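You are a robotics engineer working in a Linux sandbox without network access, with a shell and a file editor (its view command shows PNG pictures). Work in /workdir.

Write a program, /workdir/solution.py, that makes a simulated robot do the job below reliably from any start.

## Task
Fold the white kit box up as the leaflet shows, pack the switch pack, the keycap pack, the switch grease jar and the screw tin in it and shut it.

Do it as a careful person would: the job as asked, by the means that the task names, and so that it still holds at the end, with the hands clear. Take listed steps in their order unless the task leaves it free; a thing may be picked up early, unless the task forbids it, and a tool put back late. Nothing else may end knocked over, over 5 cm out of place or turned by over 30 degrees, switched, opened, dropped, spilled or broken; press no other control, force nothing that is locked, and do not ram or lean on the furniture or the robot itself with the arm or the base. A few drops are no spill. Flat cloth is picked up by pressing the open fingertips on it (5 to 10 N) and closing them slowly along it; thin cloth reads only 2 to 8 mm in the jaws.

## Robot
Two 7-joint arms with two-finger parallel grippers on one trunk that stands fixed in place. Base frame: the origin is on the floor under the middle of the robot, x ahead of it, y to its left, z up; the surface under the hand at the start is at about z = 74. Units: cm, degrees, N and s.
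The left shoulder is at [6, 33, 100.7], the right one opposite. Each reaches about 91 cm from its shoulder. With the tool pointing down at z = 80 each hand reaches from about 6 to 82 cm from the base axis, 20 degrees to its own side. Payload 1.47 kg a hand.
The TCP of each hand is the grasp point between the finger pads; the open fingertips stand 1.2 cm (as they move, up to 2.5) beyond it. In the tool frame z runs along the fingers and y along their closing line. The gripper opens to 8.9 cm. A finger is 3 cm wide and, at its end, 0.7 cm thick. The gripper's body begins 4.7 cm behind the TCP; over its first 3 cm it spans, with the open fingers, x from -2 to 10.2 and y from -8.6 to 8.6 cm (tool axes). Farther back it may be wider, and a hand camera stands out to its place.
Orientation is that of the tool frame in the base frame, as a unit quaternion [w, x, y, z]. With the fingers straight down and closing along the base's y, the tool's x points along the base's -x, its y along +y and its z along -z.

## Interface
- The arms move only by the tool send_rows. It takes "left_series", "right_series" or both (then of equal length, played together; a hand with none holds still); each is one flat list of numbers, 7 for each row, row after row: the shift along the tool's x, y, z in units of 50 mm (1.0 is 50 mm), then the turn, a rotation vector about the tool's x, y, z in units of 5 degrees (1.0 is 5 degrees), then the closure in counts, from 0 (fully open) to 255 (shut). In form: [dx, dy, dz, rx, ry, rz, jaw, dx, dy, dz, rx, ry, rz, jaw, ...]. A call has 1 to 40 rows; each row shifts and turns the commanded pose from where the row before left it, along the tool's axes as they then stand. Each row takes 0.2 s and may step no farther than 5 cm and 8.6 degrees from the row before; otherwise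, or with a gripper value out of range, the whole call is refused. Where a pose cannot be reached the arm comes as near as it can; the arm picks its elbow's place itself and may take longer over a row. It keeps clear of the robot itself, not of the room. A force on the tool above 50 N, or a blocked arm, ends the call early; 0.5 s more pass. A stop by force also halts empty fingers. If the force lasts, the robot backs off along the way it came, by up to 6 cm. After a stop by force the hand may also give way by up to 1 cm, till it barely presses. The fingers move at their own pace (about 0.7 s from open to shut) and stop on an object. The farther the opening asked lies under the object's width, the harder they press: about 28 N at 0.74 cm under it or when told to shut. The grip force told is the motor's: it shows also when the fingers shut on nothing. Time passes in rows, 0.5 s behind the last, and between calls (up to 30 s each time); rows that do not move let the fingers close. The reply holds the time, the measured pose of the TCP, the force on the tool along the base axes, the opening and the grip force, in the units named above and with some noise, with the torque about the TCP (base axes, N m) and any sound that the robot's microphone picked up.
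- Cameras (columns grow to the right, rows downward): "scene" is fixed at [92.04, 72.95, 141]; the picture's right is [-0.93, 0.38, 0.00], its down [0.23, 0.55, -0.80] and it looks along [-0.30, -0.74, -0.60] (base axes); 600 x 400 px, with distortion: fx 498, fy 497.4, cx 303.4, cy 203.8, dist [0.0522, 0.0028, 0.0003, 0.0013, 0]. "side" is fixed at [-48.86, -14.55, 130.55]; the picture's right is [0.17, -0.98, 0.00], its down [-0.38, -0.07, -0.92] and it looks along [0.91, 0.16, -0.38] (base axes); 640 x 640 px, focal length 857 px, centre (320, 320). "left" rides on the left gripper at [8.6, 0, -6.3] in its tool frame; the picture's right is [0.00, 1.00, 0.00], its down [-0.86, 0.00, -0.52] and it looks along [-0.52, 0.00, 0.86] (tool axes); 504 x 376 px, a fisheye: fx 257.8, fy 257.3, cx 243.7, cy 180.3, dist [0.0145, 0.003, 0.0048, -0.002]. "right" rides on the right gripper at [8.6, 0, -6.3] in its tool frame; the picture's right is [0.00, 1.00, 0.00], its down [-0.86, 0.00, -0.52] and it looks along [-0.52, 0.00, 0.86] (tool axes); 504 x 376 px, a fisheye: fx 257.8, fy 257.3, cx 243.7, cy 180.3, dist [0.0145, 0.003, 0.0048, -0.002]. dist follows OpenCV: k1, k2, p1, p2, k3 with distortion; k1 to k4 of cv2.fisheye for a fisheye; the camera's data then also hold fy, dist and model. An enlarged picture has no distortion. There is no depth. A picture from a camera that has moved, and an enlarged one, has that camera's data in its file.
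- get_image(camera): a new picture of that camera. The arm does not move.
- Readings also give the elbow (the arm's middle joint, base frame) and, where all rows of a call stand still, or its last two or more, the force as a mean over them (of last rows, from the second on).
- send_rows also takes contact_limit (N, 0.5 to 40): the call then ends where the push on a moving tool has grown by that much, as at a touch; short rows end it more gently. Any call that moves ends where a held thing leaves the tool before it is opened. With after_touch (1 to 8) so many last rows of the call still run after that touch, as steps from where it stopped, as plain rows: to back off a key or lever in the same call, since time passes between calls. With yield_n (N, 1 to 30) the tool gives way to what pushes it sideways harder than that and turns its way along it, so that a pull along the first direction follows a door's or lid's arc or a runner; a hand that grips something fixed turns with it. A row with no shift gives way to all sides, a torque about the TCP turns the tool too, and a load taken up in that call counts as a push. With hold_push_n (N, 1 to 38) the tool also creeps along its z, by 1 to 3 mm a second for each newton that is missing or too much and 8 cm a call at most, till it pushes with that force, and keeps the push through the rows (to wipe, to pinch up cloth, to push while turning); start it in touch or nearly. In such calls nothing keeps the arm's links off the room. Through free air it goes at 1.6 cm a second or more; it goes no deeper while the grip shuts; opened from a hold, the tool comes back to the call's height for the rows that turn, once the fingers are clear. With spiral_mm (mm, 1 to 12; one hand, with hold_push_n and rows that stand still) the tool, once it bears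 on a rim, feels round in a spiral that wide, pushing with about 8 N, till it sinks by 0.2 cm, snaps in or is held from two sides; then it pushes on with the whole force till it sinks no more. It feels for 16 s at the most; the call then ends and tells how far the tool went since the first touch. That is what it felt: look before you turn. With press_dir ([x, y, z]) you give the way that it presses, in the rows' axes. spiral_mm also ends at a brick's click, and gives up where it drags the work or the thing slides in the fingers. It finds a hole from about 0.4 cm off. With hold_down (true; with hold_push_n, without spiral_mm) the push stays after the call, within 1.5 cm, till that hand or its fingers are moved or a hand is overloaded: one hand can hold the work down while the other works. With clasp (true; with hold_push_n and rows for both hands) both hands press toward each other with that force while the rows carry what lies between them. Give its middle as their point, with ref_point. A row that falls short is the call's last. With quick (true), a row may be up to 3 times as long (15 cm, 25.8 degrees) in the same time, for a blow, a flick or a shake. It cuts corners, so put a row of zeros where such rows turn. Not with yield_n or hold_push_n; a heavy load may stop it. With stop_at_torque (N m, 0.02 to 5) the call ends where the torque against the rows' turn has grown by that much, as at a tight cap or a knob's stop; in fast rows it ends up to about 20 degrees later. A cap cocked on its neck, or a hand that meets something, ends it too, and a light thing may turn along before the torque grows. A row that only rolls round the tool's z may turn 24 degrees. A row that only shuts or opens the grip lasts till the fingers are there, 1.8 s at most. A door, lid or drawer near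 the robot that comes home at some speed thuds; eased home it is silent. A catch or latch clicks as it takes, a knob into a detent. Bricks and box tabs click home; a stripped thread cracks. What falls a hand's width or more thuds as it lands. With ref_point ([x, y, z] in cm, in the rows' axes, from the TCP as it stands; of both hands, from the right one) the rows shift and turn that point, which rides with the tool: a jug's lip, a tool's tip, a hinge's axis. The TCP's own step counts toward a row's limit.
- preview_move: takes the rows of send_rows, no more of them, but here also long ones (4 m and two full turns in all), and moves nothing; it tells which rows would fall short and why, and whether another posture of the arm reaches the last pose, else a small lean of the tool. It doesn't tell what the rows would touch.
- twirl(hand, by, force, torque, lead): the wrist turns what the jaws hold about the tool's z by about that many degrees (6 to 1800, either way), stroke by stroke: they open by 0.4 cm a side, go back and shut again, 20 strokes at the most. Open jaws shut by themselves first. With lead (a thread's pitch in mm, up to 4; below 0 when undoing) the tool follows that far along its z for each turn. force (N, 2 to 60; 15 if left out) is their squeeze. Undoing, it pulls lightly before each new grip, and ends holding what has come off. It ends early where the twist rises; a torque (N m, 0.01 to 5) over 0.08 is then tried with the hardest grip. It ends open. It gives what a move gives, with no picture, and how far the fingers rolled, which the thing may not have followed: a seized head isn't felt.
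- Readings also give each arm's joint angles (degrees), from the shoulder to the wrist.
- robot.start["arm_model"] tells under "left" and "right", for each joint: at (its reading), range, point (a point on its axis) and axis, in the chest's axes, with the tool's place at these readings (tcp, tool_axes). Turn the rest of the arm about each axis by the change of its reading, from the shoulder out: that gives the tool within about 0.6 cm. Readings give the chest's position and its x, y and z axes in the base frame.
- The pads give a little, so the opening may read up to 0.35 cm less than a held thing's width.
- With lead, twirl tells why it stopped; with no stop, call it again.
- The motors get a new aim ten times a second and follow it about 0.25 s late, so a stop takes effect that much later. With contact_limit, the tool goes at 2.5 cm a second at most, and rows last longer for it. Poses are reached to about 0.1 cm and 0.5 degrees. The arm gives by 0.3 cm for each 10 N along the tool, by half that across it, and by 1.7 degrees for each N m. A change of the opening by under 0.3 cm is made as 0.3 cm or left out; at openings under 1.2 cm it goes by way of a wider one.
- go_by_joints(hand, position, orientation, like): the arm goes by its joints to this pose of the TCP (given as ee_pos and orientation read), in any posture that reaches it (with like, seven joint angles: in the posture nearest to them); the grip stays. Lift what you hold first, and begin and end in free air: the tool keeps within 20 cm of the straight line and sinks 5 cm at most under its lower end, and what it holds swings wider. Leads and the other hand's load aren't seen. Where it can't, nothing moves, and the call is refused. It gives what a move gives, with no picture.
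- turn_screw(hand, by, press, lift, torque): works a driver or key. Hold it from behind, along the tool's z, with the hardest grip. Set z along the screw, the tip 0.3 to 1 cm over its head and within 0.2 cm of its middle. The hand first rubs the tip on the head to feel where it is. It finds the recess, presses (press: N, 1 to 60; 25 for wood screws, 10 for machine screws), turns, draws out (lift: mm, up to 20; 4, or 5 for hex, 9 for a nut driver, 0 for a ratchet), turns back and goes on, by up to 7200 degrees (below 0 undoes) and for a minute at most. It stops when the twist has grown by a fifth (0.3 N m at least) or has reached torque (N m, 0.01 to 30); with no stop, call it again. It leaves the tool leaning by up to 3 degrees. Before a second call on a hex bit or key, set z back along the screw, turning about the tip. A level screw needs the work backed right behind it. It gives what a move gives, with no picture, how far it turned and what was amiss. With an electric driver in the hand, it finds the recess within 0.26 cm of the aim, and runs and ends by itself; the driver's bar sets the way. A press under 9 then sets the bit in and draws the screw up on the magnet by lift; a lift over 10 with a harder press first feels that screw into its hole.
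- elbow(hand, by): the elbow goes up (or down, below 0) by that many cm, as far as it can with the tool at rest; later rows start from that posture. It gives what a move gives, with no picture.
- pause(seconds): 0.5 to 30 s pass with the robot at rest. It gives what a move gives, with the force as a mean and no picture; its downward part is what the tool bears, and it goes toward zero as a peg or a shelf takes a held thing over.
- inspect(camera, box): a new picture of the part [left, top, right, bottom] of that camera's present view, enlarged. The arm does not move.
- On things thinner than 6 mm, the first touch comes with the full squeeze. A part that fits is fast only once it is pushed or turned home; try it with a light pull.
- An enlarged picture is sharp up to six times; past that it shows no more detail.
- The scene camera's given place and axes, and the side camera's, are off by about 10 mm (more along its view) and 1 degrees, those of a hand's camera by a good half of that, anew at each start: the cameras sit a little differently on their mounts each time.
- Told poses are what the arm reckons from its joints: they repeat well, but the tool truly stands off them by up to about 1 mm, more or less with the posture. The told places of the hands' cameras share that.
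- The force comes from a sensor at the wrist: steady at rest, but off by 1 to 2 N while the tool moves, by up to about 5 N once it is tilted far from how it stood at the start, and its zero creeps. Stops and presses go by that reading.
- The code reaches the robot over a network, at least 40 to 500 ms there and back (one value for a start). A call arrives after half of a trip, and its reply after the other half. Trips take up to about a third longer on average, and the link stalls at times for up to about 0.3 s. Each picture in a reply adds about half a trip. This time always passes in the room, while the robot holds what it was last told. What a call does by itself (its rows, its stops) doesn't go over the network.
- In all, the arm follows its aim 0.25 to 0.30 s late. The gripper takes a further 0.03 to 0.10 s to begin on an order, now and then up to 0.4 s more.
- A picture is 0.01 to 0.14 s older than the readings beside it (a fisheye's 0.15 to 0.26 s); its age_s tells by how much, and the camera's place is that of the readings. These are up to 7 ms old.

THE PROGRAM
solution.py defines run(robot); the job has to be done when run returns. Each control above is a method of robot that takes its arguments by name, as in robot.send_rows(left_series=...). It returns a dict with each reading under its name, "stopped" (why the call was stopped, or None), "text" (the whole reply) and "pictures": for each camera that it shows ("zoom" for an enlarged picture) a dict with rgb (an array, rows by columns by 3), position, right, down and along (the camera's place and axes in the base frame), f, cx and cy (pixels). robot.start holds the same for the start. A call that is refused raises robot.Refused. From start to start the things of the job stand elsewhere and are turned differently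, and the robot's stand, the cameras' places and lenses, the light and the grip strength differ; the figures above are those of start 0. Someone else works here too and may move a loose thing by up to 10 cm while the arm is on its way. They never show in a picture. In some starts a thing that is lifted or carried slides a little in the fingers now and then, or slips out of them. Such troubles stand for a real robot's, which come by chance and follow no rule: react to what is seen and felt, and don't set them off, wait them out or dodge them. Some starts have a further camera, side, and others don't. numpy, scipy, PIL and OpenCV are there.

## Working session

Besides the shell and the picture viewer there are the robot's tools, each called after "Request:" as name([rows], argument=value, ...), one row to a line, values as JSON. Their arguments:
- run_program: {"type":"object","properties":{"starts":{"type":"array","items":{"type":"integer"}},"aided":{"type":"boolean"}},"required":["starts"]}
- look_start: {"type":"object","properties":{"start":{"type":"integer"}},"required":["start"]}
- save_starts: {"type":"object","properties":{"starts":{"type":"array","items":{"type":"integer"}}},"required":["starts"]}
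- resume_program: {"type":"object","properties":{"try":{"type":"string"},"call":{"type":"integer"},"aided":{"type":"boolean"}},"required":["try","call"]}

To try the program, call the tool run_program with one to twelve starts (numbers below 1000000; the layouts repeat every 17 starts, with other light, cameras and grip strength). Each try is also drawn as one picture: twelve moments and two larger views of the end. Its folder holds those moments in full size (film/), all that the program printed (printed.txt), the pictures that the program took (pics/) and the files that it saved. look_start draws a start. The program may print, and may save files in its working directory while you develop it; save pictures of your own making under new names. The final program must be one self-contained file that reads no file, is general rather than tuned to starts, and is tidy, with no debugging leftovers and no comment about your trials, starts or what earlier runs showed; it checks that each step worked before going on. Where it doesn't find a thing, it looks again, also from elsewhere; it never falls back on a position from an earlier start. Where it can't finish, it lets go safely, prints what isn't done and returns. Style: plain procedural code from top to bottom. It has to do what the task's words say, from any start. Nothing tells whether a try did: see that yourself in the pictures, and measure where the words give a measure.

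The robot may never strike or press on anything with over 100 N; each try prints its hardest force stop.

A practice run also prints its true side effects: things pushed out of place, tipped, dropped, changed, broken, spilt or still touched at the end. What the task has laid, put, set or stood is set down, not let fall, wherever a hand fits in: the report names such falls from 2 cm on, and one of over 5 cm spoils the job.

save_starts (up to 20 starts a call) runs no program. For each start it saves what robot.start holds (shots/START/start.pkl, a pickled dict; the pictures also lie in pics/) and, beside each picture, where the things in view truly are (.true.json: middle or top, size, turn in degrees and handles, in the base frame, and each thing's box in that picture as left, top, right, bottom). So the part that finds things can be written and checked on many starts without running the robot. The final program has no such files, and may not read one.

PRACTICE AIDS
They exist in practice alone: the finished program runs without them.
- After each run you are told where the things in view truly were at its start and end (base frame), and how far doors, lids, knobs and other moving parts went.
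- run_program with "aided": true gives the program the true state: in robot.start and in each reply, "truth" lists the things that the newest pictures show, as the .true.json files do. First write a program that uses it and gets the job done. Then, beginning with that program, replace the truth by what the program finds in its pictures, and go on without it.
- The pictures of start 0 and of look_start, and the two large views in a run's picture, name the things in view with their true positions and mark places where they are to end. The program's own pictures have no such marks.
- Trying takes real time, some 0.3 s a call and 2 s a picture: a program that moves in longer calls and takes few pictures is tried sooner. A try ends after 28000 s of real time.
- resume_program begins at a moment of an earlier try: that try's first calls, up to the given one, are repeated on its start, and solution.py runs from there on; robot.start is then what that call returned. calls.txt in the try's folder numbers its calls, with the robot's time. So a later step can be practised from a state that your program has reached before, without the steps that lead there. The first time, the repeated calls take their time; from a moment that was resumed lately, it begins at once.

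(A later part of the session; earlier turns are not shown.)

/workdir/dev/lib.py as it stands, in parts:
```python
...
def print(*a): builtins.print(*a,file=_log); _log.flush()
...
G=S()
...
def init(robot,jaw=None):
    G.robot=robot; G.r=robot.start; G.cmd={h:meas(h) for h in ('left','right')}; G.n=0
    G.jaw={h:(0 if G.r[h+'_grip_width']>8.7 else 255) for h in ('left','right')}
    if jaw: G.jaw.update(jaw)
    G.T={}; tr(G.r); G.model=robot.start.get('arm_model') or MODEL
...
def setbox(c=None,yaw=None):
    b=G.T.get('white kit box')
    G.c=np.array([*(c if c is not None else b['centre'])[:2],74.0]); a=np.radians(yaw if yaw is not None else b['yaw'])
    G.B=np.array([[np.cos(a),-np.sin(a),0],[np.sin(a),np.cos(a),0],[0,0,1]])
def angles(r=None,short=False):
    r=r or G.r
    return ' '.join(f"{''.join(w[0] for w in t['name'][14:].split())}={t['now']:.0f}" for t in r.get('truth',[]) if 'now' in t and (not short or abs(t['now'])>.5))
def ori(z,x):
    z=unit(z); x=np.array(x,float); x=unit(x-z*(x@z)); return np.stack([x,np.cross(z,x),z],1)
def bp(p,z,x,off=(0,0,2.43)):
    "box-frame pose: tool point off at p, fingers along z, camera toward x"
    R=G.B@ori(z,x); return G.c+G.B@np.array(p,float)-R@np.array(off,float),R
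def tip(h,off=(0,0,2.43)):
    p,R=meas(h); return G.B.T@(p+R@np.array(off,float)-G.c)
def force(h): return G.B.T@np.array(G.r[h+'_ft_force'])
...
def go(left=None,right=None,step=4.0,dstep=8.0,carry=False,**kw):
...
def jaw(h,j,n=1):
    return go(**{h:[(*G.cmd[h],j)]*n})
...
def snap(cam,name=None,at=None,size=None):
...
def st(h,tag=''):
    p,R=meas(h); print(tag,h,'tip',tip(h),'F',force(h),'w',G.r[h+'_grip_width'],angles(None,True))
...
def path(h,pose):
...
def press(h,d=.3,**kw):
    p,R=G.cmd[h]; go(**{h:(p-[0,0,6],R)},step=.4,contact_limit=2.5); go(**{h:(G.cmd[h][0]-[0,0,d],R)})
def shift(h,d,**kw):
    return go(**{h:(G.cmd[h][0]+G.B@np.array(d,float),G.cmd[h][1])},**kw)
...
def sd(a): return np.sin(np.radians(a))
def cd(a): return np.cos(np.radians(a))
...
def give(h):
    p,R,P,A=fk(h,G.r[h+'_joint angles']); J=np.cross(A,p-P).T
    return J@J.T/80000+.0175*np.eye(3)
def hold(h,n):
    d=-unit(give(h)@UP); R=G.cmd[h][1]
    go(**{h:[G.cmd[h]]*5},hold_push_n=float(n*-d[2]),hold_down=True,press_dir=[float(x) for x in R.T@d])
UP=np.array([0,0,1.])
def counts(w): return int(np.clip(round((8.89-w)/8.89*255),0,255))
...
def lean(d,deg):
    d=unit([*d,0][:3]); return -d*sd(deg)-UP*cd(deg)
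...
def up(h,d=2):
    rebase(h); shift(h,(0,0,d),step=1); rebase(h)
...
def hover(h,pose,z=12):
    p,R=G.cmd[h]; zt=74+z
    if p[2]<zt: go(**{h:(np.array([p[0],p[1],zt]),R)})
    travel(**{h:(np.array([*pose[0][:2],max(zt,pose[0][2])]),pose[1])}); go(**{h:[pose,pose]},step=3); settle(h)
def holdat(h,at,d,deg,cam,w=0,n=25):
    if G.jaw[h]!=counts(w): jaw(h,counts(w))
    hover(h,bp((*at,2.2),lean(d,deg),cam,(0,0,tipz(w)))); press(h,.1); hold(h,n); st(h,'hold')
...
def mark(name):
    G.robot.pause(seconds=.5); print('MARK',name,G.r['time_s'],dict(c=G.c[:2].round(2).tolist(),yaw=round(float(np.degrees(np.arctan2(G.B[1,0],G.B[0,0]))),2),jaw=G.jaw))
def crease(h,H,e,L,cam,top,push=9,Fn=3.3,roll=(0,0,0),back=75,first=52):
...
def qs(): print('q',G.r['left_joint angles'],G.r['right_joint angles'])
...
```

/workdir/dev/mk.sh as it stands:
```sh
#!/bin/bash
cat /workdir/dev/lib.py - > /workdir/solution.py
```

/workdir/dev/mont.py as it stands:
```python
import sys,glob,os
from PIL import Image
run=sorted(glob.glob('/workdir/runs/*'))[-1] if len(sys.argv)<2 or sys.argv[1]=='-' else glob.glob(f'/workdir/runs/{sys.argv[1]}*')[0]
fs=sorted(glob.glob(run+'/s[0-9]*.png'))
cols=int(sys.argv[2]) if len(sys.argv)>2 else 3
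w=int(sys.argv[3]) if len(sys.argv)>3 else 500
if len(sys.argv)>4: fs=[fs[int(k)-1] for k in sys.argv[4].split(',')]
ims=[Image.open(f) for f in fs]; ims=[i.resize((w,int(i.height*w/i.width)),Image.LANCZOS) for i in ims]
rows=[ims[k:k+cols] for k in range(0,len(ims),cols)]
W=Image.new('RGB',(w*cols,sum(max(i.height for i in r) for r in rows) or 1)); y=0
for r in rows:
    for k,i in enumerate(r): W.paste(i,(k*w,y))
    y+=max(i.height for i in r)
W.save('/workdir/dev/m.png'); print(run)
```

```bash
cd /workdir; dev/mk.sh <<'E'
def run(robot):
    init(robot,dict(left=255,right=255)); setbox((40.0,-10.5),-135.7)
    h='left'; e=np.array([0,-1.,0]); cam=(-1,0,0); sy=np.sign(ori(-UP,cam)[:,1]@-e); C=give(h)
    def s(tag):
        print('  ',tag,'tip',tip(h),'F',force(h),'w',G.r[h+'_grip_width'],G.r[h+'_gripper_force'],'R',force('right'),[t['now'] for n in ('front wall','wall top','inner wall') for t in G.r['truth'] if t['name'][14:]==n])
    G.cmd[h]=bp((-2,-5.82,1.4),-UP,cam); z0=tip(h)[2]
    def P(tw,f=0,w=None):
        w=G.r[h+'_grip_width']; p,R=bp((-2,-6.31,z0),lean((1,0),tw),cam,(0,-sy*w/2,2.43)); return p-C@UP*f,R
    go(left=[P(0)]*2); s('level')
    for k in range(3):
        for tw in (8,-8): go(left=[P(tw,-2)]*2,dstep=4); s(tw)
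    go(left=[P(0)]*2); s('level')
    for f in (10,20,30,36,42,46):
        go(left=[P(0,f)]*3); s(f)
        if 'click' in G.r['text']: break
    go(left=[P(0)]*2); s('level')
    jaw(h,counts(3)); s('open'); shift(h,(0,0,9),step=1.5); s('off')
E
```

```text
(no output)
```

Request:
resume_program(try="025_start7", call=133, aided=true)

```text
start 7: the program ran to its end; ended at 274 s after 16 calls; force stops 0; side effects: parts box is still touched; picture: runs/032_start7/film.png
truly, at the start (base frame, cm): white kit box middle [44.2, -10.4, 74.1], turned -136.0 degrees; switch pack middle [61.3, 1.4, 74.9], turned -37.0 degrees; white kit box inside top [44.3, -10.5, 74.3], turned -136.0 degrees; keycap pack middle [64.4, 8.9, 74.8], turned 129.0 degrees; switch grease jar middle [72.3, 13.4, 75.0], turned -65.0 degrees; screw tin middle [78.7, 18.2, 74.8], turned -49.0 degrees; white kit box right back ear middle [41.2, -25.3, 74.1], turned to 0.0 degrees (shut 90.0, open 0.0); white kit box back wall middle [50.2, -16.5, 74.1], turned to -0.0 degrees (shut 90.0, open 0.0); white kit box right side middle [35.2, -19.2, 74.1], turned to 0.0 degrees (shut 90.0, open 0.0); white kit box right lid wing middle [47.8, -30.5, 74.1], turned to 0.0 degrees (shut 90.0, open 0.0); white kit box lid middle [55.8, -22.3, 74.1], turned to -0.0 degrees (shut 90.0, open 0.0); white kit box front wall middle [38.2, -4.3, 74.1], turned to -0.0 degrees (shut 90.0, open 0.0); white kit box right front ear middle [29.1, -12.9, 74.1], turned to -0.0 degrees (shut 90.0, open 0.0); white kit box wall top middle [36.3, -2.3, 74.1], turned to -0.0 degrees (shut 90.0, open 0.0); white kit box left back ear middle [59.1, -7.7, 74.1], turned to 0.0 degrees (shut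 90.0, open 0.0); white kit box left side middle [53.2, -1.6, 74.1], turned to 0.0 degrees (shut 90.0, open 0.0)
truly, at the end (base frame, cm): white kit box middle [40.0, -10.6, 74.1], turned -136.0 degrees; switch pack middle [61.3, 1.4, 74.9], turned -37.0 degrees; white kit box inside top [40.1, -10.7, 74.3], turned -136.0 degrees; keycap pack middle [64.4, 8.9, 74.8], turned 129.0 degrees; switch grease jar middle [72.3, 13.4, 75.0], turned -65.0 degrees; screw tin middle [78.7, 18.2, 74.8], turned -49.0 degrees; white kit box back wall middle [46.0, -16.7, 74.1], turned to 0.3 degrees (shut 90.0, open 0.0); white kit box right back ear middle [39.2, -20.7, 76.6], turned to 72.2 degrees (shut 90.0, open 0.0); white kit box wall top middle [35.9, -6.4, 79.0], turned to 80.4 degrees (shut 90.0, open 0.0); white kit box left back ear middle [50.0, -10.0, 76.6], turned to 73.5 degrees (shut 90.0, open 0.0); white kit box inner wall middle [36.2, -6.7, 76.7], turned to 98.6 degrees (shut 90.0, open 0.0); white kit box right side middle [32.7, -17.7, 76.6], turned to 88.7 degrees (shut 90.0, open 0.0); white kit box front wall middle [35.7, -6.2, 76.6], turned to 89.5 degrees (shut 90.0, open 0.0); white kit box right front ear middle [30.7, -11.5, 76.6], turned to 89.6 degrees (shut 90.0, open 0.0); white kit box left side middle [47.3, -3.5, 76.6], turned to 88.7 degrees (shut 90.0, open 0.0); white kit box left front ear middle [41.1, -1.3, 76.6], turned to 89.6 degrees (shut 90.0, open 0.0)
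truly, parts that move: white kit box right back ear turns from 90 (shut) to 0 (open) degrees: 0 at the start, 0 to 72.3 on the way, 72.2 at the end; white kit box back wall turns from 90 (shut) to 0 (open) degrees: -0 at the start, -0 to 0.3 on the way, 0.3 at the end; white kit box right side turns from 90 (shut) to 0 (open) degrees: 0 at the start, 0 to 89.9 on the way, 88.7 at the end; white kit box right lid wing turns from 90 (shut) to 0 (open) degrees: 0 at the start, 0 to 0 on the way, 0 at the end; white kit box lid turns from 90 (shut) to 0 (open) degrees: -0 at the start, -0.1 to -0 on the way, -0.1 at the end; white kit box front wall turns from 90 (shut) to 0 (open) degrees: -0 at the start, -0 to 90.3 on the way, 89.5 at the end; white kit box right front ear turns from 90 (shut) to 0 (open) degrees: -0 at the start, -0 to 89.6 on the way, 89.6 at the end; white kit box wall top turns from 90 (shut) to 0 (open) degrees: -0 at the start, -0 to 93.8 on the way, 80.4 at the end
```

```bash
cd /workdir; cat runs/032*/log.txt
```

```text
   level tip [-1.96 -5.29  1.95] F [-0.5   0.49 -0.4 ] w 2.04 23.7 R [-0.61 -1.78 31.7 ] [88.7, 93.5, 66.9]
   8 tip [-1.97 -5.3   2.13] F [ 0.04 -3.54  3.1 ] w 2.0 23.0 R [-0.69 -1.56 31.4 ] [88.9, 91.8, 68.9]
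   -8 tip [-1.93 -5.35  2.22] F [ 0.9  -3.95  5.9 ] w 1.88 19.9 R [-0.62 -1.63 31.3 ] [89.5, 85.9, 76.6]
   8 tip [-1.99 -5.39  2.31] F [-0.79 -4.82  7.5 ] w 1.8 28.3 R [-0.69 -1.56 31.3 ] [89.4, 83.4, 80.7]
   -8 tip [-1.95 -5.52  2.33] F [ 0.51 -6.64  8.7 ] w 1.44 24.3 R [-1.06  0.2  28.6 ] [90.3, 71.8, 98.9]
   8 tip [-1.98 -5.63  2.28] F [-0.74 -3.47  6.3 ] w 1.24 19.5 R [-1.06  0.2  28.7 ] [89.8, 70.0, 104.5]
   -8 tip [-1.92 -5.78  2.14] F [ 1.24 -3.45  3.5 ] w 0.92 27.6 R [-0.85  0.13 28.9 ] [90.0, 71.4, 108.8]
   level tip [-1.96 -5.79  2.15] F [-1.22  1.47  3.3 ] w 0.92 28.1 R [-0.92  0.06 28.7 ] [89.9, 71.6, 108.5]
   10 tip [-1.95 -5.79  2.15] F [-1.31  2.81 10.1 ] w 0.92 27.8 R [-0.92  0.2  28.7 ] [89.9, 71.6, 108.5]
   20 tip [-1.96 -5.79  2.15] F [ 0.31  3.75 19.  ] w 0.92 28.1 R [-1.2  0.2 28.7] [89.9, 71.6, 108.5]
   30 tip [-1.95 -5.78  2.14] F [ 0.1   3.11 28.  ] w 0.96 28.0 R [-1.06  0.2  28.5 ] [89.8, 72.5, 107.7]
   36 tip [-1.95 -5.79  2.12] F [-0.1   2.62 31.6 ] w 0.96 27.9 R [-1.35  0.48 28.2 ] [89.8, 74.1, 106.2]
   >> ['heard: click, click']
   42 tip [-1.95 -5.76  2.05] F [-0.35  5.37 34.9 ] w 0.96 27.7 R [-1.21  0.34 28.4 ] [89.6, 80.3, 100.2]
   level tip [-1.95 -5.77  2.05] F [-0.79  1.05  1.9 ] w 0.96 27.7 R [-0.85 -0.01 28.9 ] [89.6, 80.6, 99.8]
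   open tip [-1.93 -5.83  1.94] F [ 0.14  0.   -0.1 ] w 3.04 0.1 R [-0.78  0.06 28.9 ] [89.5, 80.4, 98.6]
   off tip [-1.93 -5.87 10.97] F [-0.21  0.21  0.  ] w 3.04 0.0 R [-0.71  0.13 28.9 ] [89.5, 80.4, 98.6]
```

```bash
cd /workdir; head -c 600 dev/tables.json; echo; ls shots/0 shots/0/pics; cat > dev/lay.py <<'E'
import json,numpy as np,glob
T=json.load(open('/workdir/dev/tables.json'))
def truth(s):
    D={}
    for f in glob.glob(f'/workdir/shots/{s}/pics/*.true.json'):
        j=json.load(open(f))
        for t in (j if isinstance(j,list) else j.get('things',j.get('truth',[]))): D[t['name']]=t
    return D
E
python3 -c "
import sys; sys.path.insert(0,'dev')
from lay import *
print(list(truth(0).items())[:2])"
```

```text
{"0": [-134.5, [23.438248625755538, -12.300588420489413]], "1": [-135.5, [31.59365501899515, -18.09599834335562]], "2": [-134.5, [28.41697915218792, -15.445972398303791]], "3": [-135.0, [20.099999999999998, -21.1]], "4": [-135.5, [18.434633421881475, -10.685417041639143]], "5": [-135.0, [28.299999999999994, -22.3]], "6": [-133.5, [17.701714389056185, -19.38664609595732]], "7": [-135.5, [21.24629369690916, -14.958132774614901]], "8": [-135.5, [22.177523408005484, -27.846427349089794]], "9": [-135.0, [27.900000000000002, -15.100000000000001]], "10": [-135.0, [27.900000000000002, -13.7]], "11": [
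shots/0:
pics
start.pkl

shots/0/pics:
000_left.json
000_left.png
000_left.true.json
000_right.json
000_right.png
000_right.true.json
000_scene.json
000_scene.png
000_scene.true.json
000_side.json
000_side.png
000_side.true.json
[('white kit box', {'name': 'white kit box', 'centre': [52.8, -9.9, 74.1], 'size': [20.3, 12.3, 0.3], 'yaw': -123.0, 'tilt': 0, 'foot_top_z': [74.0, 74.3], 'box': [38, 99, 151, 219]}), ('switch pack', {'name': 'switch pack', 'centre': [75.5, 6.0, 74.9], 'size': [6.6, 3.6, 1.9], 'yaw': 62.0, 'tilt': 0, 'foot_top_z': [74.0, 75.9], 'box': [170, 254, 209, 282]})]
```

```bash
cd /workdir; cat >> dev/lay.py <<'E'
def frame(s):
    yaw,c=T[str(s)]; a=np.radians(yaw); U=np.array([np.cos(a),np.sin(a)]); V=np.array([-U[1],U[0]]); return np.array(c),U,V,yaw
def tc(s,p):
    c,U,V,_=frame(s); d=np.array(p[:2])-c; return np.array([-d@U,d@V])
E
python3 -c "
import sys; sys.path.insert(0,'dev')
from lay import *
np.set_printoptions(precision=0,suppress=True)
for s in range(17):
    c,U,V,yaw=frame(s); D=truth(s); b=D['white kit box']; g=c-16.5*U+10*V
    L=np.array([6,33]);R=np.array([6,-33])
    P=lambda u,v:g+u*U+v*V
    d=lambda S,p:int(np.linalg.norm(S-p))
    print(s,'corner',c,'blank',tc(s,b['centre']),int(b['yaw']-yaw),'shL',tc(s,L),'shR',tc(s,R),'L: ctr',d(L,g),'lid',d(L,P(0,16)),'lw',d(L,P(-14,18)),'R: ctr',d(R,g),'flap',d(R,P(0,27)),'lw',d(R,P(-14,18)),'rw',d(R,P(14,18)),'items',[tuple(int(x) for x in tc(s,D[n]['centre'])) for n in ('switch pack','keycap pack','switch grease jar','screw tin')])
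"
```

```text
0 corner [ 23. -12.] blank [22. 19.] 11 shL [ 20. -44.] shR [-27.   2.] L: ctr 54 lid 70 lw 72 R: ctr 44 flap 55 lw 63 rw 39 items [(49, 24), (53, 9), (41, 8), (51, 17)]
1 corner [ 32. -18.] blank [21. 15.] 0 shL [ 18. -54.] shR [-29.  -7.] L: ctr 64 lid 80 lw 83 R: ctr 48 flap 63 lw 68 rw 47 items [(53, 15), (42, 6), (62, 15), (42, 19)]
2 corner [ 28. -15.] blank [23. 18.] -3 shL [ 19. -50.] shR [-28.  -4.] L: ctr 59 lid 75 lw 78 R: ctr 46 flap 60 lw 66 rw 44 items [(47, 13), (54, 22), (43, 21), (57, 11)]
3 corner [ 20. -21.] blank [25. 24.] -2 shL [ 28. -48.] shR [-18.  -2.] L: ctr 59 lid 75 lw 76 R: ctr 36 flap 51 lw 57 rw 36 items [(44, 18), (52, 21), (40, 8), (52, 12)]
4 corner [ 18. -11.] blank [18. 19.] -2 shL [ 22. -40.] shR [-25.   7.] L: ctr 50 lid 66 lw 68 R: ctr 41 flap 50 lw 58 rw 34 items [(42, 19), (56, 7), (46, 11), (54, 16)]
5 corner [ 28. -22.] blank [18. 19.] 19 shL [ 23. -55.] shR [-23.  -8.] L: ctr 65 lid 81 lw 83 R: ctr 43 flap 60 lw 64 rw 44 items [(39, 16), (63, 10), (50, 18), (42, 8)]
6 corner [ 18. -19.] blank [24. 10.] -12 shL [ 30. -45.] shR [-18.   1.] L: ctr 56 lid 71 lw 72 R: ctr 35 flap 49 lw 55 rw 33 items [(44, 15), (54, 5), (47, 7), (61, 15)]
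7 corner [ 21. -15.] blank [20. 13.] 0 shL [ 23. -45.] shR [-24.   2.] L: ctr 55 lid 71 lw 73 R: ctr 40 flap 53 lw 59 rw 36 items [(40, 16), (47, 13), (56, 15), (64, 16)]
8 corner [ 22. -28.] blank [20. 19.] -13 shL [ 31. -55.] shR [-15.  -8.] L: ctr 66 lid 82 lw 82 R: ctr 36 flap 54 lw 57 rw 39 items [(40, 20), (60, 21), (46, 8), (48, 16)]
9 corner [ 28. -15.] blank [21. 15.] -6 shL [ 19. -49.] shR [-28.  -3.] L: ctr 59 lid 75 lw 78 R: ctr 46 flap 59 lw 66 rw 43 items [(43, 20), (62, 22), (52, 7), (58, 11)]
10 corner [ 28. -14.] blank [20. 13.] 11 shL [ 18. -49.] shR [-29.  -2.] L: ctr 58 lid 74 lw 77 R: ctr 47 flap 59 lw 66 rw 43 items [(62, 18), (53, 6), (45, 13), (43, 21)]
11 corner [20. -8.] blank [24. 23.] -4 shL [ 20. -39.] shR [-27.   7.] L: ctr 48 lid 64 lw 67 R: ctr 44 flap 52 lw 61 rw 36 items [(44, 20), (53, 14), (43, 14), (41, 7)]
12 corner [ 24. -12.] blank [17. 13.] 22 shL [ 20. -44.] shR [-28.   2.] L: ctr 54 lid 70 lw 72 R: ctr 44 flap 56 lw 63 rw 39 items [(61, 12), (44, 21), (46, 13), (39, 8)]
13 corner [ 31. -40.] blank [22. 13.] 9 shL [ 73. -24.] shR [  7. -24.] L: ctr 66 lid 75 lw 67 R: ctr 35 flap 62 lw 57 rw 52 items [(47, 6), (45, 16), (62, 23), (45, 22)]
14 corner [ 28. -14.] blank [23. 19.] 0 shL [ 18. -49.] shR [-29.  -3.] L: ctr 59 lid 75 lw 78 R: ctr 47 flap 60 lw 66 rw 43 items [(52, 9), (58, 18), (44, 16), (59, 7)]
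15 corner [ 26. -17.] blank [27. 14.] -22 shL [ 21. -49.] shR [-26.  -3.] L: ctr 59 lid 75 lw 77 R: ctr 44 flap 57 lw 64 rw 41 items [(62, 5), (59, 20), (51, 17), (73, 18)]
16 corner [22. -8.] blank [25. 14.] 3 shL [ 17. -40.] shR [-29.   7.] L: ctr 49 lid 65 lw 69 R: ctr 45 flap 54 lw 62 rw 37 items [(47, 14), (56, 9), (63, 11), (46, 4)]
```

View /workdir/start0/pics/000_scene.png

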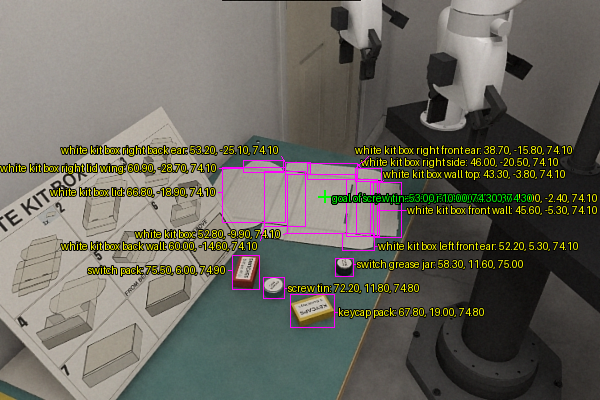

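```bash
cd /workdir; tail -2 runs/032*/calls.txt; dev/mk.sh <<'E'
def run(robot):
    init(robot,dict(left=169,right=255)); setbox((40.0,-10.55),-135.7)
    up('right'); hover('right',bp((16,17.7,10),-UP,(1,0,0))); qs()
    holdat('left',(-3,17.5),(0,-1),35,(-1,0,0),n=28); qs()
    crease('right',(9.71,17.7),(1,0),3.69,(1,0,0),158,push=10,Fn=3.8); qs(); snap('scene','rw',(0,14,3),44)
    up('left'); holdat('left',(0,15.5),(0,-1),35,(-1,0,0),n=32)
    crease('right',(0,22.27),(0,1),3.93,(0,1,0),158,push=13,Fn=6.2); qs(); snap('scene','flap',(0,14,3),44)
    up('left'); holdat('left',(5,17.5),(0,-1),35,(-1,0,0),n=28)
    crease('right',(-9.71,17.7),(-1,0),3.69,(-1,0,0),158,push=10,Fn=3.8); qs(); snap('scene','lw',(0,14,3),44)
    up('left',8); mark('lid'); snap('scene','end',(0,14,3),44)
E
```

```text
148 271.5 s send_rows
149 273.6 s send_rows
```

Request:
resume_program(try="032_start7", call=149, aided=true)

```text
start 7: the program ran to its end; ended at 397 s after 66 calls; force stops 0; side effects: none; picture: runs/033_start7/film.png
truly, at the start (base frame, cm): white kit box middle [44.2, -10.4, 74.1], turned -136.0 degrees; switch pack middle [61.3, 1.4, 74.9], turned -37.0 degrees; white kit box inside top [44.3, -10.5, 74.3], turned -136.0 degrees; keycap pack middle [64.4, 8.9, 74.8], turned 129.0 degrees; switch grease jar middle [72.3, 13.4, 75.0], turned -65.0 degrees; screw tin middle [78.7, 18.2, 74.8], turned -49.0 degrees; white kit box right back ear middle [41.2, -25.3, 74.1], turned to 0.0 degrees (shut 90.0, open 0.0); white kit box back wall middle [50.2, -16.5, 74.1], turned to -0.0 degrees (shut 90.0, open 0.0); white kit box right side middle [35.2, -19.2, 74.1], turned to 0.0 degrees (shut 90.0, open 0.0); white kit box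 right lid wing middle [47.8, -30.5, 74.1], turned to 0.0 degrees (shut 90.0, open 0.0); white kit box lid middle [55.8, -22.3, 74.1], turned to -0.0 degrees (shut 90.0, open 0.0); white kit box front wall middle [38.2, -4.3, 74.1], turned to -0.0 degrees (shut 90.0, open 0.0); white kit box right front ear middle [29.1, -12.9, 74.1], turned to -0.0 degrees (shut 90.0, open 0.0); white kit box wall top middle [36.3, -2.3, 74.1], turned to -0.0 degrees (shut 90.0, open 0.0); white kit box left back ear middle [59.1, -7.7, 74.1], turned to 0.0 degrees (shut 90.0, open 0.0); white kit box left side middle [53.2, -1.6, 74.1], turned to 0.0 degrees (shut 90.0, open 0.0)
truly, at the end (base frame, cm): white kit box middle [39.9, -10.5, 74.2], turned -136.0 degrees; switch pack middle [61.3, 1.4, 74.9], turned -37.0 degrees; white kit box inside top [40.1, -10.6, 74.3], turned -136.0 degrees; keycap pack middle [64.4, 8.9, 74.8], turned 129.0 degrees; switch grease jar middle [72.3, 13.4, 75.0], turned -65.0 degrees; screw tin middle [78.7, 18.2, 74.8], turned -49.0 degrees; white kit box left lid wing middle [58.8, -15.7, 75.9], turned to 83.6 degrees (shut 90.0, open 0.0); white kit box right lid wing middle [44.6, -29.6, 75.9], turned to 81.1 degrees (shut 90.0, open 0.0); white kit box lid middle [51.5, -22.4, 74.1], turned to 0.1 degrees (shut 90.0, open 0.0); white kit box lid flap middle [55.5, -26.6, 76.1], turned to 86.9 degrees (shut 90.0, open 0.0); white kit box right back ear middle [39.1, -20.6, 76.6], turned to 72.1 degrees (shut 90.0, open 0.0); white kit box back wall middle [45.9, -16.7, 74.2], turned to -0.1 degrees (shut 90.0, open 0.0); white kit box left back ear middle [50.0, -9.9, 76.6], turned to 73.4 degrees (shut 90.0, open 0.0); white kit box right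 side middle [32.6, -17.6, 76.6], turned to 88.7 degrees (shut 90.0, open 0.0); white kit box left side middle [47.3, -3.4, 76.6], turned to 88.7 degrees (shut 90.0, open 0.0); white kit box wall top middle [35.9, -6.3, 79.0], turned to 80.4 degrees (shut 90.0, open 0.0)
truly, parts that move: white kit box right back ear turns from 90 (shut) to 0 (open) degrees: 0 at the start, 0 to 72.3 on the way, 72.1 at the end; white kit box back wall turns from 90 (shut) to 0 (open) degrees: -0 at the start, -0.1 to 0.3 on the way, -0.1 at the end; white kit box right side turns from 90 (shut) to 0 (open) degrees: 0 at the start, 0 to 89.9 on the way, 88.7 at the end; white kit box right lid wing turns from 90 (shut) to 0 (open) degrees: 0 at the start, 0 to 155.4 on the way, 81.1 at the end; white kit box lid turns from 90 (shut) to 0 (open) degrees: -0 at the start, -0.1 to 0.1 on the way, 0.1 at the end; white kit box front wall turns from 90 (shut) to 0 (open) degrees: -0 at the start, -0 to 90.3 on the way, 89.5 at the end; white kit box right front ear turns from 90 (shut) to 0 (open) degrees: -0 at the start, -0 to -0 on the way, -0 at the end; white kit box wall top turns from 90 (shut) to 0 (open) degrees: -0 at the start, -0 to 93.8 on the way, 80.4 at the end
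```

```bash
cd /workdir; cat runs/033*/log.txt; python3 dev/mont.py - 2 600
```

```text
q [116.9, 32.1, -73.9, 117.7, 37.0, 58.7, 68.4] [3.1, -14.3, -5.5, 150.3, -2.0, 43.7, 135.2]
hold left tip [-2.99 17.54  0.46] F [-0.61  3.53 22.6 ] w 0.0 lbe=74 rbe=72 ls=89 rs=89 iw=99
q [80.6, 57.1, -34.9, 90.0, 85.2, 15.0, 33.6] [3.1, -14.4, -5.5, 150.4, -2.0, 43.7, 135.2]
   press pad [13.87 17.72  0.02] F [0.99 0.01 4.5 ] lbe=74 rbe=72 ls=89 rs=89 iw=99
   in pad [13.68 17.69  0.02] F [18.72  1.29  7.8 ] lbe=74 rbe=72 ls=89 rs=89 iw=99
   52 pad [12.5  17.71  2.95] F [12.86  0.44  8.4 ] rlw=47 lbe=74 rbe=72 ls=89 rs=89 iw=99
   down pad [14.32 17.75  0.43] F [-0.71  0.27  0.3 ] rlw=20 lbe=74 rbe=72 ls=89 rs=89 iw=99
   158 pad [ 7.47 17.74  1.32] F [0.42 0.15 3.5 ] rlw=155 lbe=74 rbe=72 ls=89 rs=89 iw=99
   off pad [12.06 17.73  5.73] F [-0.01  0.42 -0.2 ] rlw=81 lbe=74 rbe=72 ls=89 rs=89 iw=99
q [80.6, 57.0, -34.7, 90.0, 85.3, 14.8, 33.5] [4.6, -4.3, -4.3, 148.9, -0.4, 35.5, 136.2]
snap 1 rw l=0 rlw=81 bw=-0 llw=0 lf=0 lbe=74 rbe=72 ls=89 rs=89 iw=99
   settle left 0.62
hold left tip [ 0.01 15.45  0.46] F [-0.04  3.54 25.4 ] w 0.0 rlw=81 rbe=72 lbe=74 rs=89 ls=89 iw=99
   press pad [-0.05 26.66  0.03] F [-0.49 -0.64  4.1 ] rlw=81 rbe=72 lbe=74 rs=89 ls=89 iw=99
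   in pad [ 0.02 26.22  0.02] F [ 2.3  14.38  5.2 ] rlw=81 rbe=72 lbe=74 rs=89 ls=89 iw=99
   52 pad [ 0.01 24.93  3.04] F [ 2.09 14.45  9.1 ] lf=49 rlw=81 rbe=72 lbe=74 rs=89 ls=89 iw=99
   down pad [ 0.02 26.94  0.33] F [-0.36  0.49  0.2 ] lf=21 rlw=81 rbe=72 lbe=74 rs=89 ls=89 iw=99
   158 pad [ 0.01 19.51  1.02] F [-0.46  3.11  2.8 ] lf=165 rlw=81 rbe=72 lbe=74 rs=89 ls=89 iw=99
   off pad [ 0.05 24.45  5.86] F [-0.14  0.28  0.1 ] lf=87 rlw=81 rbe=72 lbe=74 rs=89 ls=89 iw=99
q [83.6, 53.9, -32.3, 94.4, 86.8, 10.6, 32.0] [4.5, 20.6, -0.3, 115.7, 0.1, 43.4, 49.9]
snap 2 flap l=0 bw=-0 lf=87 rlw=81 rbe=72 lbe=74 llw=0 rs=89 ls=89 iw=99
   settle left 0.84
hold left tip [ 5.05 17.47  0.47] F [ 0.31  3.33 22.1 ] w 0.0 rlw=81 lf=87 rbe=72 lbe=74 rs=89 iw=99 ls=89
   press pad [-13.83  17.71   0.05] F [-1.63  0.48  3.6 ] rlw=81 lf=87 rbe=72 lbe=74 rs=89 ls=89 iw=99
   in pad [-13.7   17.69   0.03] F [-17.33   0.42   1.1 ] rlw=81 lf=87 rbe=72 lbe=74 rs=89 ls=89 iw=99
   52 pad [-12.56  17.7    2.9 ] F [-11.94  -0.64   6.8 ] rlw=81 llw=46 lf=87 rbe=72 lbe=73 rs=89 ls=89 iw=99
   down pad [-14.38  17.77   0.39] F [-0.5   0.49  0.3 ] rlw=81 llw=19 lf=87 rbe=72 lbe=73 rs=89 ls=89 iw=99
   158 pad [-7.37 17.82  1.15] F [-2.34  0.47  2.8 ] llw=161 rlw=81 lf=87 rbe=72 lbe=73 rs=89 ls=89 iw=99
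   off pad [-12.06  17.75   5.71] F [-0.35  0.07  0.1 ] rlw=81 llw=84 lf=87 rbe=72 lbe=73 rs=89 ls=89 iw=99
q [87.2, 58.5, -34.1, 89.0, 74.9, 10.8, 49.5] [6.0, 34.0, 15.5, 96.0, -11.1, 51.7, -18.5]
snap 3 lw rlw=81 l=0 llw=84 lf=87 bw=-0 rbe=72 lbe=73 rs=89 ls=89 iw=99
MARK lid 395.4 {'c': [40.0, -10.55], 'yaw': -135.7, 'jaw': {'left': 255, 'right': 255}}
snap 4 end llw=84 rlw=81 l=0 lf=87 rbe=72 bw=-0 lbe=73 rs=89 ls=89 wt=80
/workdir/runs/033_start7
```

View /workdir/dev/m.png

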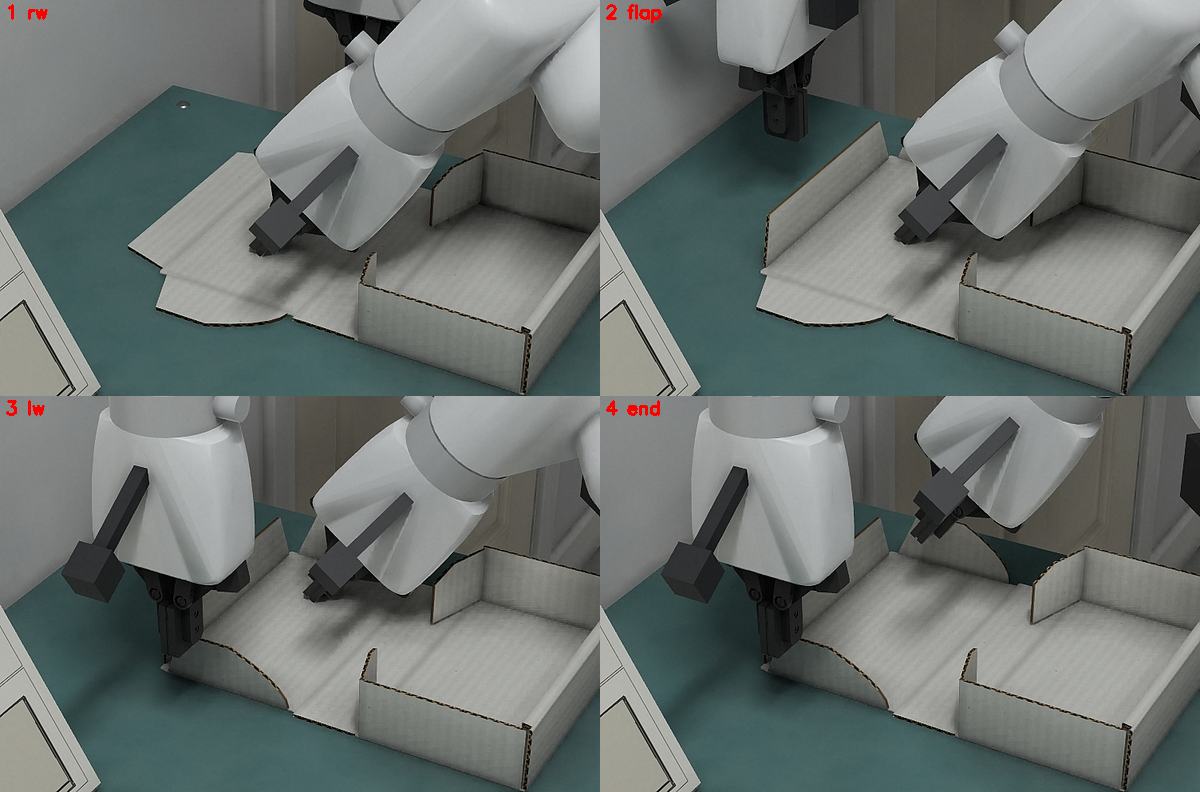

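```bash
cd /workdir; tail -3 runs/033*/calls.txt; cat >> dev/lib.py <<'E'
def lidup():
    h='left'; hover(h,bp((-10.26,-1.5,6.5),lean((-1,0),15),(-1,0,0),(-.6,0,2.43)),14); press(h,.1); hold(h,25); st(h,'hold'); qs()
    h='right'; cam=(0,1,0); off=(-1.5,0,2.43); e=np.array([0,1.,0]); C=np.zeros((3,3))
    def P(v,z,F=np.zeros(3)):
        p,R=bp((0,v,z),-UP,cam,off); return p-C@G.B@F,R
    def s(tag): print('  ',tag,'pad',tip(h,off),'F',force(h),'L',force('left'),angles(None,True))
    D=lambda a:e*cd(a)+UP*sd(a); N=lambda a:e*sd(a)-UP*cd(a)
    hover(h,P(23.3,.9)); C=give(h)
    go(right=[P(23.3,.15),P(22.35,.15,3*e),P(22.35,.15,5*e)],step=.3); s('in')
    for a0,a1 in ((0,25),(25,50)):
        go(right=[P(10.98+11.35*cd(a)+.15*sd(a),.15+11.35*sd(a),5*D(a)+2.2*min(1,a/15)*N(a)) for a in np.arange(a0,a1+1,5)],step=.8); s(a1)
    for v,z in ((13.3,10.8),(6.7,12),(1.7,11.2),(-.6,9.4)):
        go(right=[P(v,z)]*2,step=1); s((v,z)); snap('scene',str(v),(0,4,6),36)
    return P,s
E
dev/mk.sh <<'E'
def run(robot):
    init(robot,dict(left=255,right=255)); setbox((40.0,-10.55),-135.7)
    up('right',8)
    lidup()
    snap('left','l'); snap('side','side',(0,2,6),26)
E
```

```text
213 395.4 s send_rows
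214 396.5 s pause
215 396.7 s inspect
```

Request:
resume_program(try="033_start7", call=214, aided=true)

```text
start 7: the program ran to its end; ended at 432 s after 24 calls; force stops 1, the hardest at 60 N; side effects: parts box lid is still touched; parts box left side is still touched; picture: runs/034_start7/film.png
truly, at the start (base frame, cm): white kit box middle [44.2, -10.4, 74.1], turned -136.0 degrees; switch pack middle [61.3, 1.4, 74.9], turned -37.0 degrees; white kit box inside top [44.3, -10.5, 74.3], turned -136.0 degrees; keycap pack middle [64.4, 8.9, 74.8], turned 129.0 degrees; switch grease jar middle [72.3, 13.4, 75.0], turned -65.0 degrees; screw tin middle [78.7, 18.2, 74.8], turned -49.0 degrees; white kit box right back ear middle [41.2, -25.3, 74.1], turned to 0.0 degrees (shut 90.0, open 0.0); white kit box back wall middle [50.2, -16.5, 74.1], turned to -0.0 degrees (shut 90.0, open 0.0); white kit box right side middle [35.2, -19.2, 74.1], turned to 0.0 degrees (shut 90.0, open 0.0); white kit box right lid wing middle [47.8, -30.5, 74.1], turned to 0.0 degrees (shut 90.0, open 0.0); white kit box lid middle [55.8, -22.3, 74.1], turned to -0.0 degrees (shut 90.0, open 0.0); white kit box front wall middle [38.2, -4.3, 74.1], turned to -0.0 degrees (shut 90.0, open 0.0); white kit box right front ear middle [29.1, -12.9, 74.1], turned to -0.0 degrees (shut 90.0, open 0.0); white kit box wall top middle [36.3, -2.3, 74.1], turned to -0.0 degrees (shut 90.0, open 0.0); white kit box left back ear middle [59.1, -7.7, 74.1], turned to 0.0 degrees (shut 90.0, open 0.0); white kit box left side middle [53.2, -1.6, 74.1], turned to 0.0 degrees (shut 90.0, open 0.0)
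truly, at the end (base frame, cm): white kit box middle [35.5, -4.4, 75.8], turned -168.0 degrees; switch pack middle [61.3, 1.4, 74.9], turned -37.0 degrees; white kit box inside top [35.5, -4.6, 75.9], turned -168.0 degrees; keycap pack middle [64.4, 8.9, 74.8], turned 129.0 degrees; switch grease jar middle [72.3, 13.4, 75.0], turned -65.0 degrees; screw tin middle [78.7, 18.2, 74.8], turned -49.0 degrees; white kit box lid flap middle [38.9, -11.0, 87.2], turned to 87.2 degrees (shut 90.0, open 0.0); white kit box left side middle [45.7, -2.2, 76.5], turned to 88.6 degrees (shut 90.0, open 0.0); white kit box lid middle [38.6, -14.0, 81.9], turned to 92.0 degrees (shut 90.0, open 0.0); white kit box left front ear middle [41.7, 2.9, 77.1], turned to 89.9 degrees (shut 90.0, open 0.0); white kit box left lid wing middle [47.8, -10.2, 80.3], turned to 82.2 degrees (shut 90.0, open 0.0); white kit box left back ear middle [44.6, -9.2, 77.0], turned to 73.7 degrees (shut 90.0, open 0.0); white kit box wall top middle [35.0, 1.4, 80.6], turned to 80.4 degrees (shut 90.0, open 0.0); white kit box inner wall middle [34.7, 1.0, 78.3], turned to 98.6 degrees (shut 90.0, open 0.0); white kit box front wall middle [34.5, 1.7, 78.2], turned to 89.5 degrees (shut 90.0, open 0.0); white kit box back wall middle [37.4, -12.8, 76.1], turned to 7.3 degrees (shut 90.0, open 0.0)
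truly, parts that move: white kit box right back ear turns from 90 (shut) to 0 (open) degrees: 0 at the start, 0 to 72.2 on the way, 72.1 at the end; white kit box back wall turns from 90 (shut) to 0 (open) degrees: -0 at the start, -0.1 to 14.6 on the way, 7.3 at the end; white kit box right side turns from 90 (shut) to 0 (open) degrees: 0 at the start, 0 to 88.7 on the way, 88.7 at the end; white kit box right lid wing turns from 90 (shut) to 0 (open) degrees: 0 at the start, 0 to 155.4 on the way, 80.6 at the end; white kit box lid turns from 90 (shut) to 0 (open) degrees: -0 at the start, -0.1 to 92.4 on the way, 92 at the end; white kit box front wall turns from 90 (shut) to 0 (open) degrees: -0 at the start, -0 to 89.5 on the way, 89.5 at the end; white kit box right front ear turns from 90 (shut) to 0 (open) degrees: -0 at the start, -0 to 89.6 on the way, 89.6 at the end; white kit box wall top turns from 90 (shut) to 0 (open) degrees: -0 at the start, -0 to 80.4 on the way, 80.4 at the end
```

```bash
cd /workdir; cat runs/034*/log.txt; python3 dev/mont.py - 3 520
```

```text
hold left tip [-10.97  -1.48   4.77] F [-1.58  2.24 23.6 ] w 0.0 ls=89 lfe=90 lbe=73 wt=80 iw=99 fw=90 llw=84 rfe=90 lf=87
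q [77.1, 36.9, -49.6, 107.4, 50.5, 61.2, 46.3] [5.5, 28.1, 16.6, 91.2, -8.9, 62.2, -19.9]
   in pad [-0.05 22.29  0.05] F [0.3  4.74 0.5 ] L [-0.94  1.47 24.  ] lf=92 ls=89 lfe=90 lbe=73 llw=84 rlw=81 wt=80 iw=99 fw=90
   25 pad [-0.05 21.29  4.95] F [1.76 6.24 1.1 ] L [-1.42  0.55 24.2 ] lf=92 ls=89 lfe=90 l=11 lbe=73 wt=80 llw=84 rlw=81 iw=99 fw=90
   50 pad [ 0.01 18.23  8.73] F [0.37 4.81 2.5 ] L [ 0.5  -0.35 25.1 ] lf=87 ls=89 lfe=90 l=40 lbe=73 wt=80 llw=84 iw=99 rlw=81 fw=90
   (13.3, 10.8) pad [-0.03 13.25 10.73] F [-0.51  1.62  0.4 ] L [ 0.36 -0.49 25.5 ] lf=87 ls=89 l=66 lfe=90 lbe=73 llw=84 wt=80 rlw=81 iw=99 fw=90
snap 1 13.3 lf=87 ls=89 l=66 lfe=90 lbe=73 llw=84 wt=80 rlw=81 iw=99 fw=90
   (6.7, 12) pad [ 0.04  7.18 12.21] F [3.78 9.31 5.7 ] L [-1.77  0.05 24.  ] lf=87 ls=89 l=92 lfe=90 llw=83 lbe=80 wt=80 rlw=81 iw=99 fw=90
snap 2 6.7 lf=87 ls=89 l=92 lfe=90 llw=83 lbe=81 wt=80 rlw=81 iw=99 fw=90
   (1.7, 11.2) pad [ 0.6   3.04 12.15] F [22.49 22.62 23.3 ] L [ -8.11 -13.18  28.5 ] lf=87 ls=88 l=92 lfe=90 llw=82 lbe=88 wt=80 iw=99 bw=14 fw=90
snap 3 1.7 lf=87 ls=88 l=92 lfe=90 llw=82 lbe=88 wt=80 iw=99 bw=15 fw=90
   >> ['stopped in row 3 (right hand): the force on the tool passed its limit at 60 N (the readings are from after the stop); the commande']
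   (-0.6, 9.4) pad [ 0.75  2.71 11.62] F [-0.43  0.28 -0.1 ] L [-0.83 -1.28  2.5 ] lf=87 ls=88 l=92 lfe=90 llw=82 lbe=74 wt=80 iw=99 fw=90 bw=7
snap 4 -0.6 lf=87 ls=88 l=92 lfe=90 llw=82 lbe=74 wt=80 iw=99 fw=90 bw=7
snap 5 l lf=87 ls=88 l=92 lfe=90 llw=82 lbe=74 wt=80 iw=99 fw=90 bw=7
snap 6 side lf=87 ls=89 l=92 lfe=90 llw=82 lbe=74 wt=80 iw=99 fw=90 bw=7
/workdir/runs/034_start7
```

View /workdir/dev/m.png

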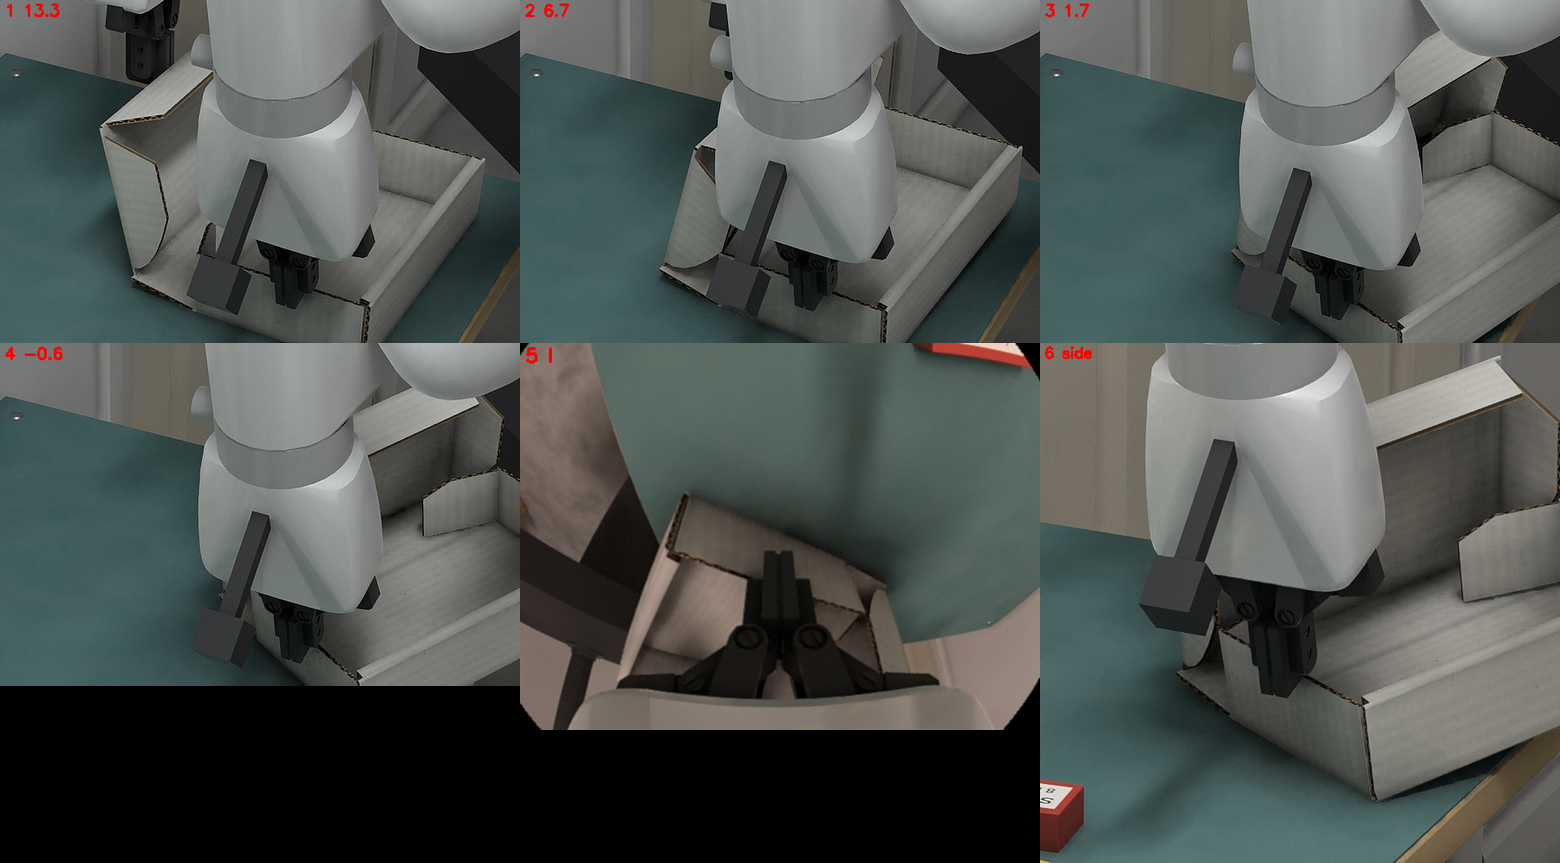

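```bash
cd /workdir; python3 - <<'E'
s=open('dev/lib.py').read()
s=s[:s.index('def lidup')]+'''def allang():
    G.robot.pause(seconds=.5); T={}
    for c in ('side','scene','left'):
        r=G.robot.get_image(camera=c)
        for t in r['truth']:
            if 'now' in t: T[''.join(w[0] for w in t['name'][14:].split())]=t['now']
    print('    all',T)
def walltop(u=-5,n=30):
    h='left'; hover(h,bp((u,-5.8,6.5),lean((0,-1),22),(0,-1,0),(-1.2,0,2.43)),14); press(h,.1); hold(h,n); st(h,'hold'); qs()
def lidlift(u=3,top=62):
    h='right'; cam=(1,0,0); V=np.array([0,1.,0])
    def P(f):
        r=16.12-.3*min(1,f/15); t=f*.85
        z=lean((0,-1),t); return bp(np.array([u,6.15+r*cd(f),.15+r*sd(f)])-z*2.4,z,cam)
    jaw(h,counts(3)); hover(h,bp((u,22.4,6.5),-UP,cam),10); go(right=P(0),step=1.5); jaw(h,255); st(h,'pinch')
    for a0,a1 in ((0,20),(20,40),(40,top)):
        go(right=[P(f) for f in np.arange(a0,a1+1,4)],step=1.2,carry=True); st(h,a1); print('    L',force('left'))
    snap('scene','lift',(0,8,6),40); qs()
    go(right=[P(f) for f in np.arange(top,23,-4)],step=1.5,carry=True); st(h,'down'); jaw(h,counts(3))
    p,R=G.cmd[h]; go(right=(p-R[:,2]*5,R)); st(h,'free')
def lidpush(pts,u=3):
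    h='right'; cam=(0,1,0); off=(-1.5,0,2.43)
    def P(v,z,l): return bp((u,v,z),lean((0,1),l),cam,off)
    def s(tag): print('  ',tag,'pad',tip(h,off),'F',force(h),'L',force('left'),angles(None,True))
    for v,z,l in pts:
        go(right=[P(v,z,l)]*2,step=1,dstep=4); s((v,z))
        if G.r['stopped']: break
'''
open('dev/lib.py','w').write(s)
E
dev/mk.sh <<'E'
def run(robot):
    init(robot,dict(left=255,right=255)); setbox((40.0,-10.55),-135.7)
    up('right',8); hover('right',bp((8,22,12),-UP,(1,0,0)))
    walltop(); lidlift(); snap('scene','free',(0,8,6),40)
    jaw('right',255); shift('right',(0,3,2)); hover('right',bp((3,22.5,4),lean((0,1),25),(0,1,0),(-1.5,0,2.43)),14); qs()
    lidpush([(19,5,25),(16.5,8,25),(13,10.5,25),(9,12,25),(6,12.5,25)]); snap('scene','up',(0,4,6),36); allang()
    lidpush([(2,11.5,20),(0,10,15)]); snap('scene','half',(0,0,6),30); allang()
    lidpush([(-.7,8.8,10)]); snap('scene','near',(0,0,6),30); allang(); qs()
E
```

```text
(no output)
```

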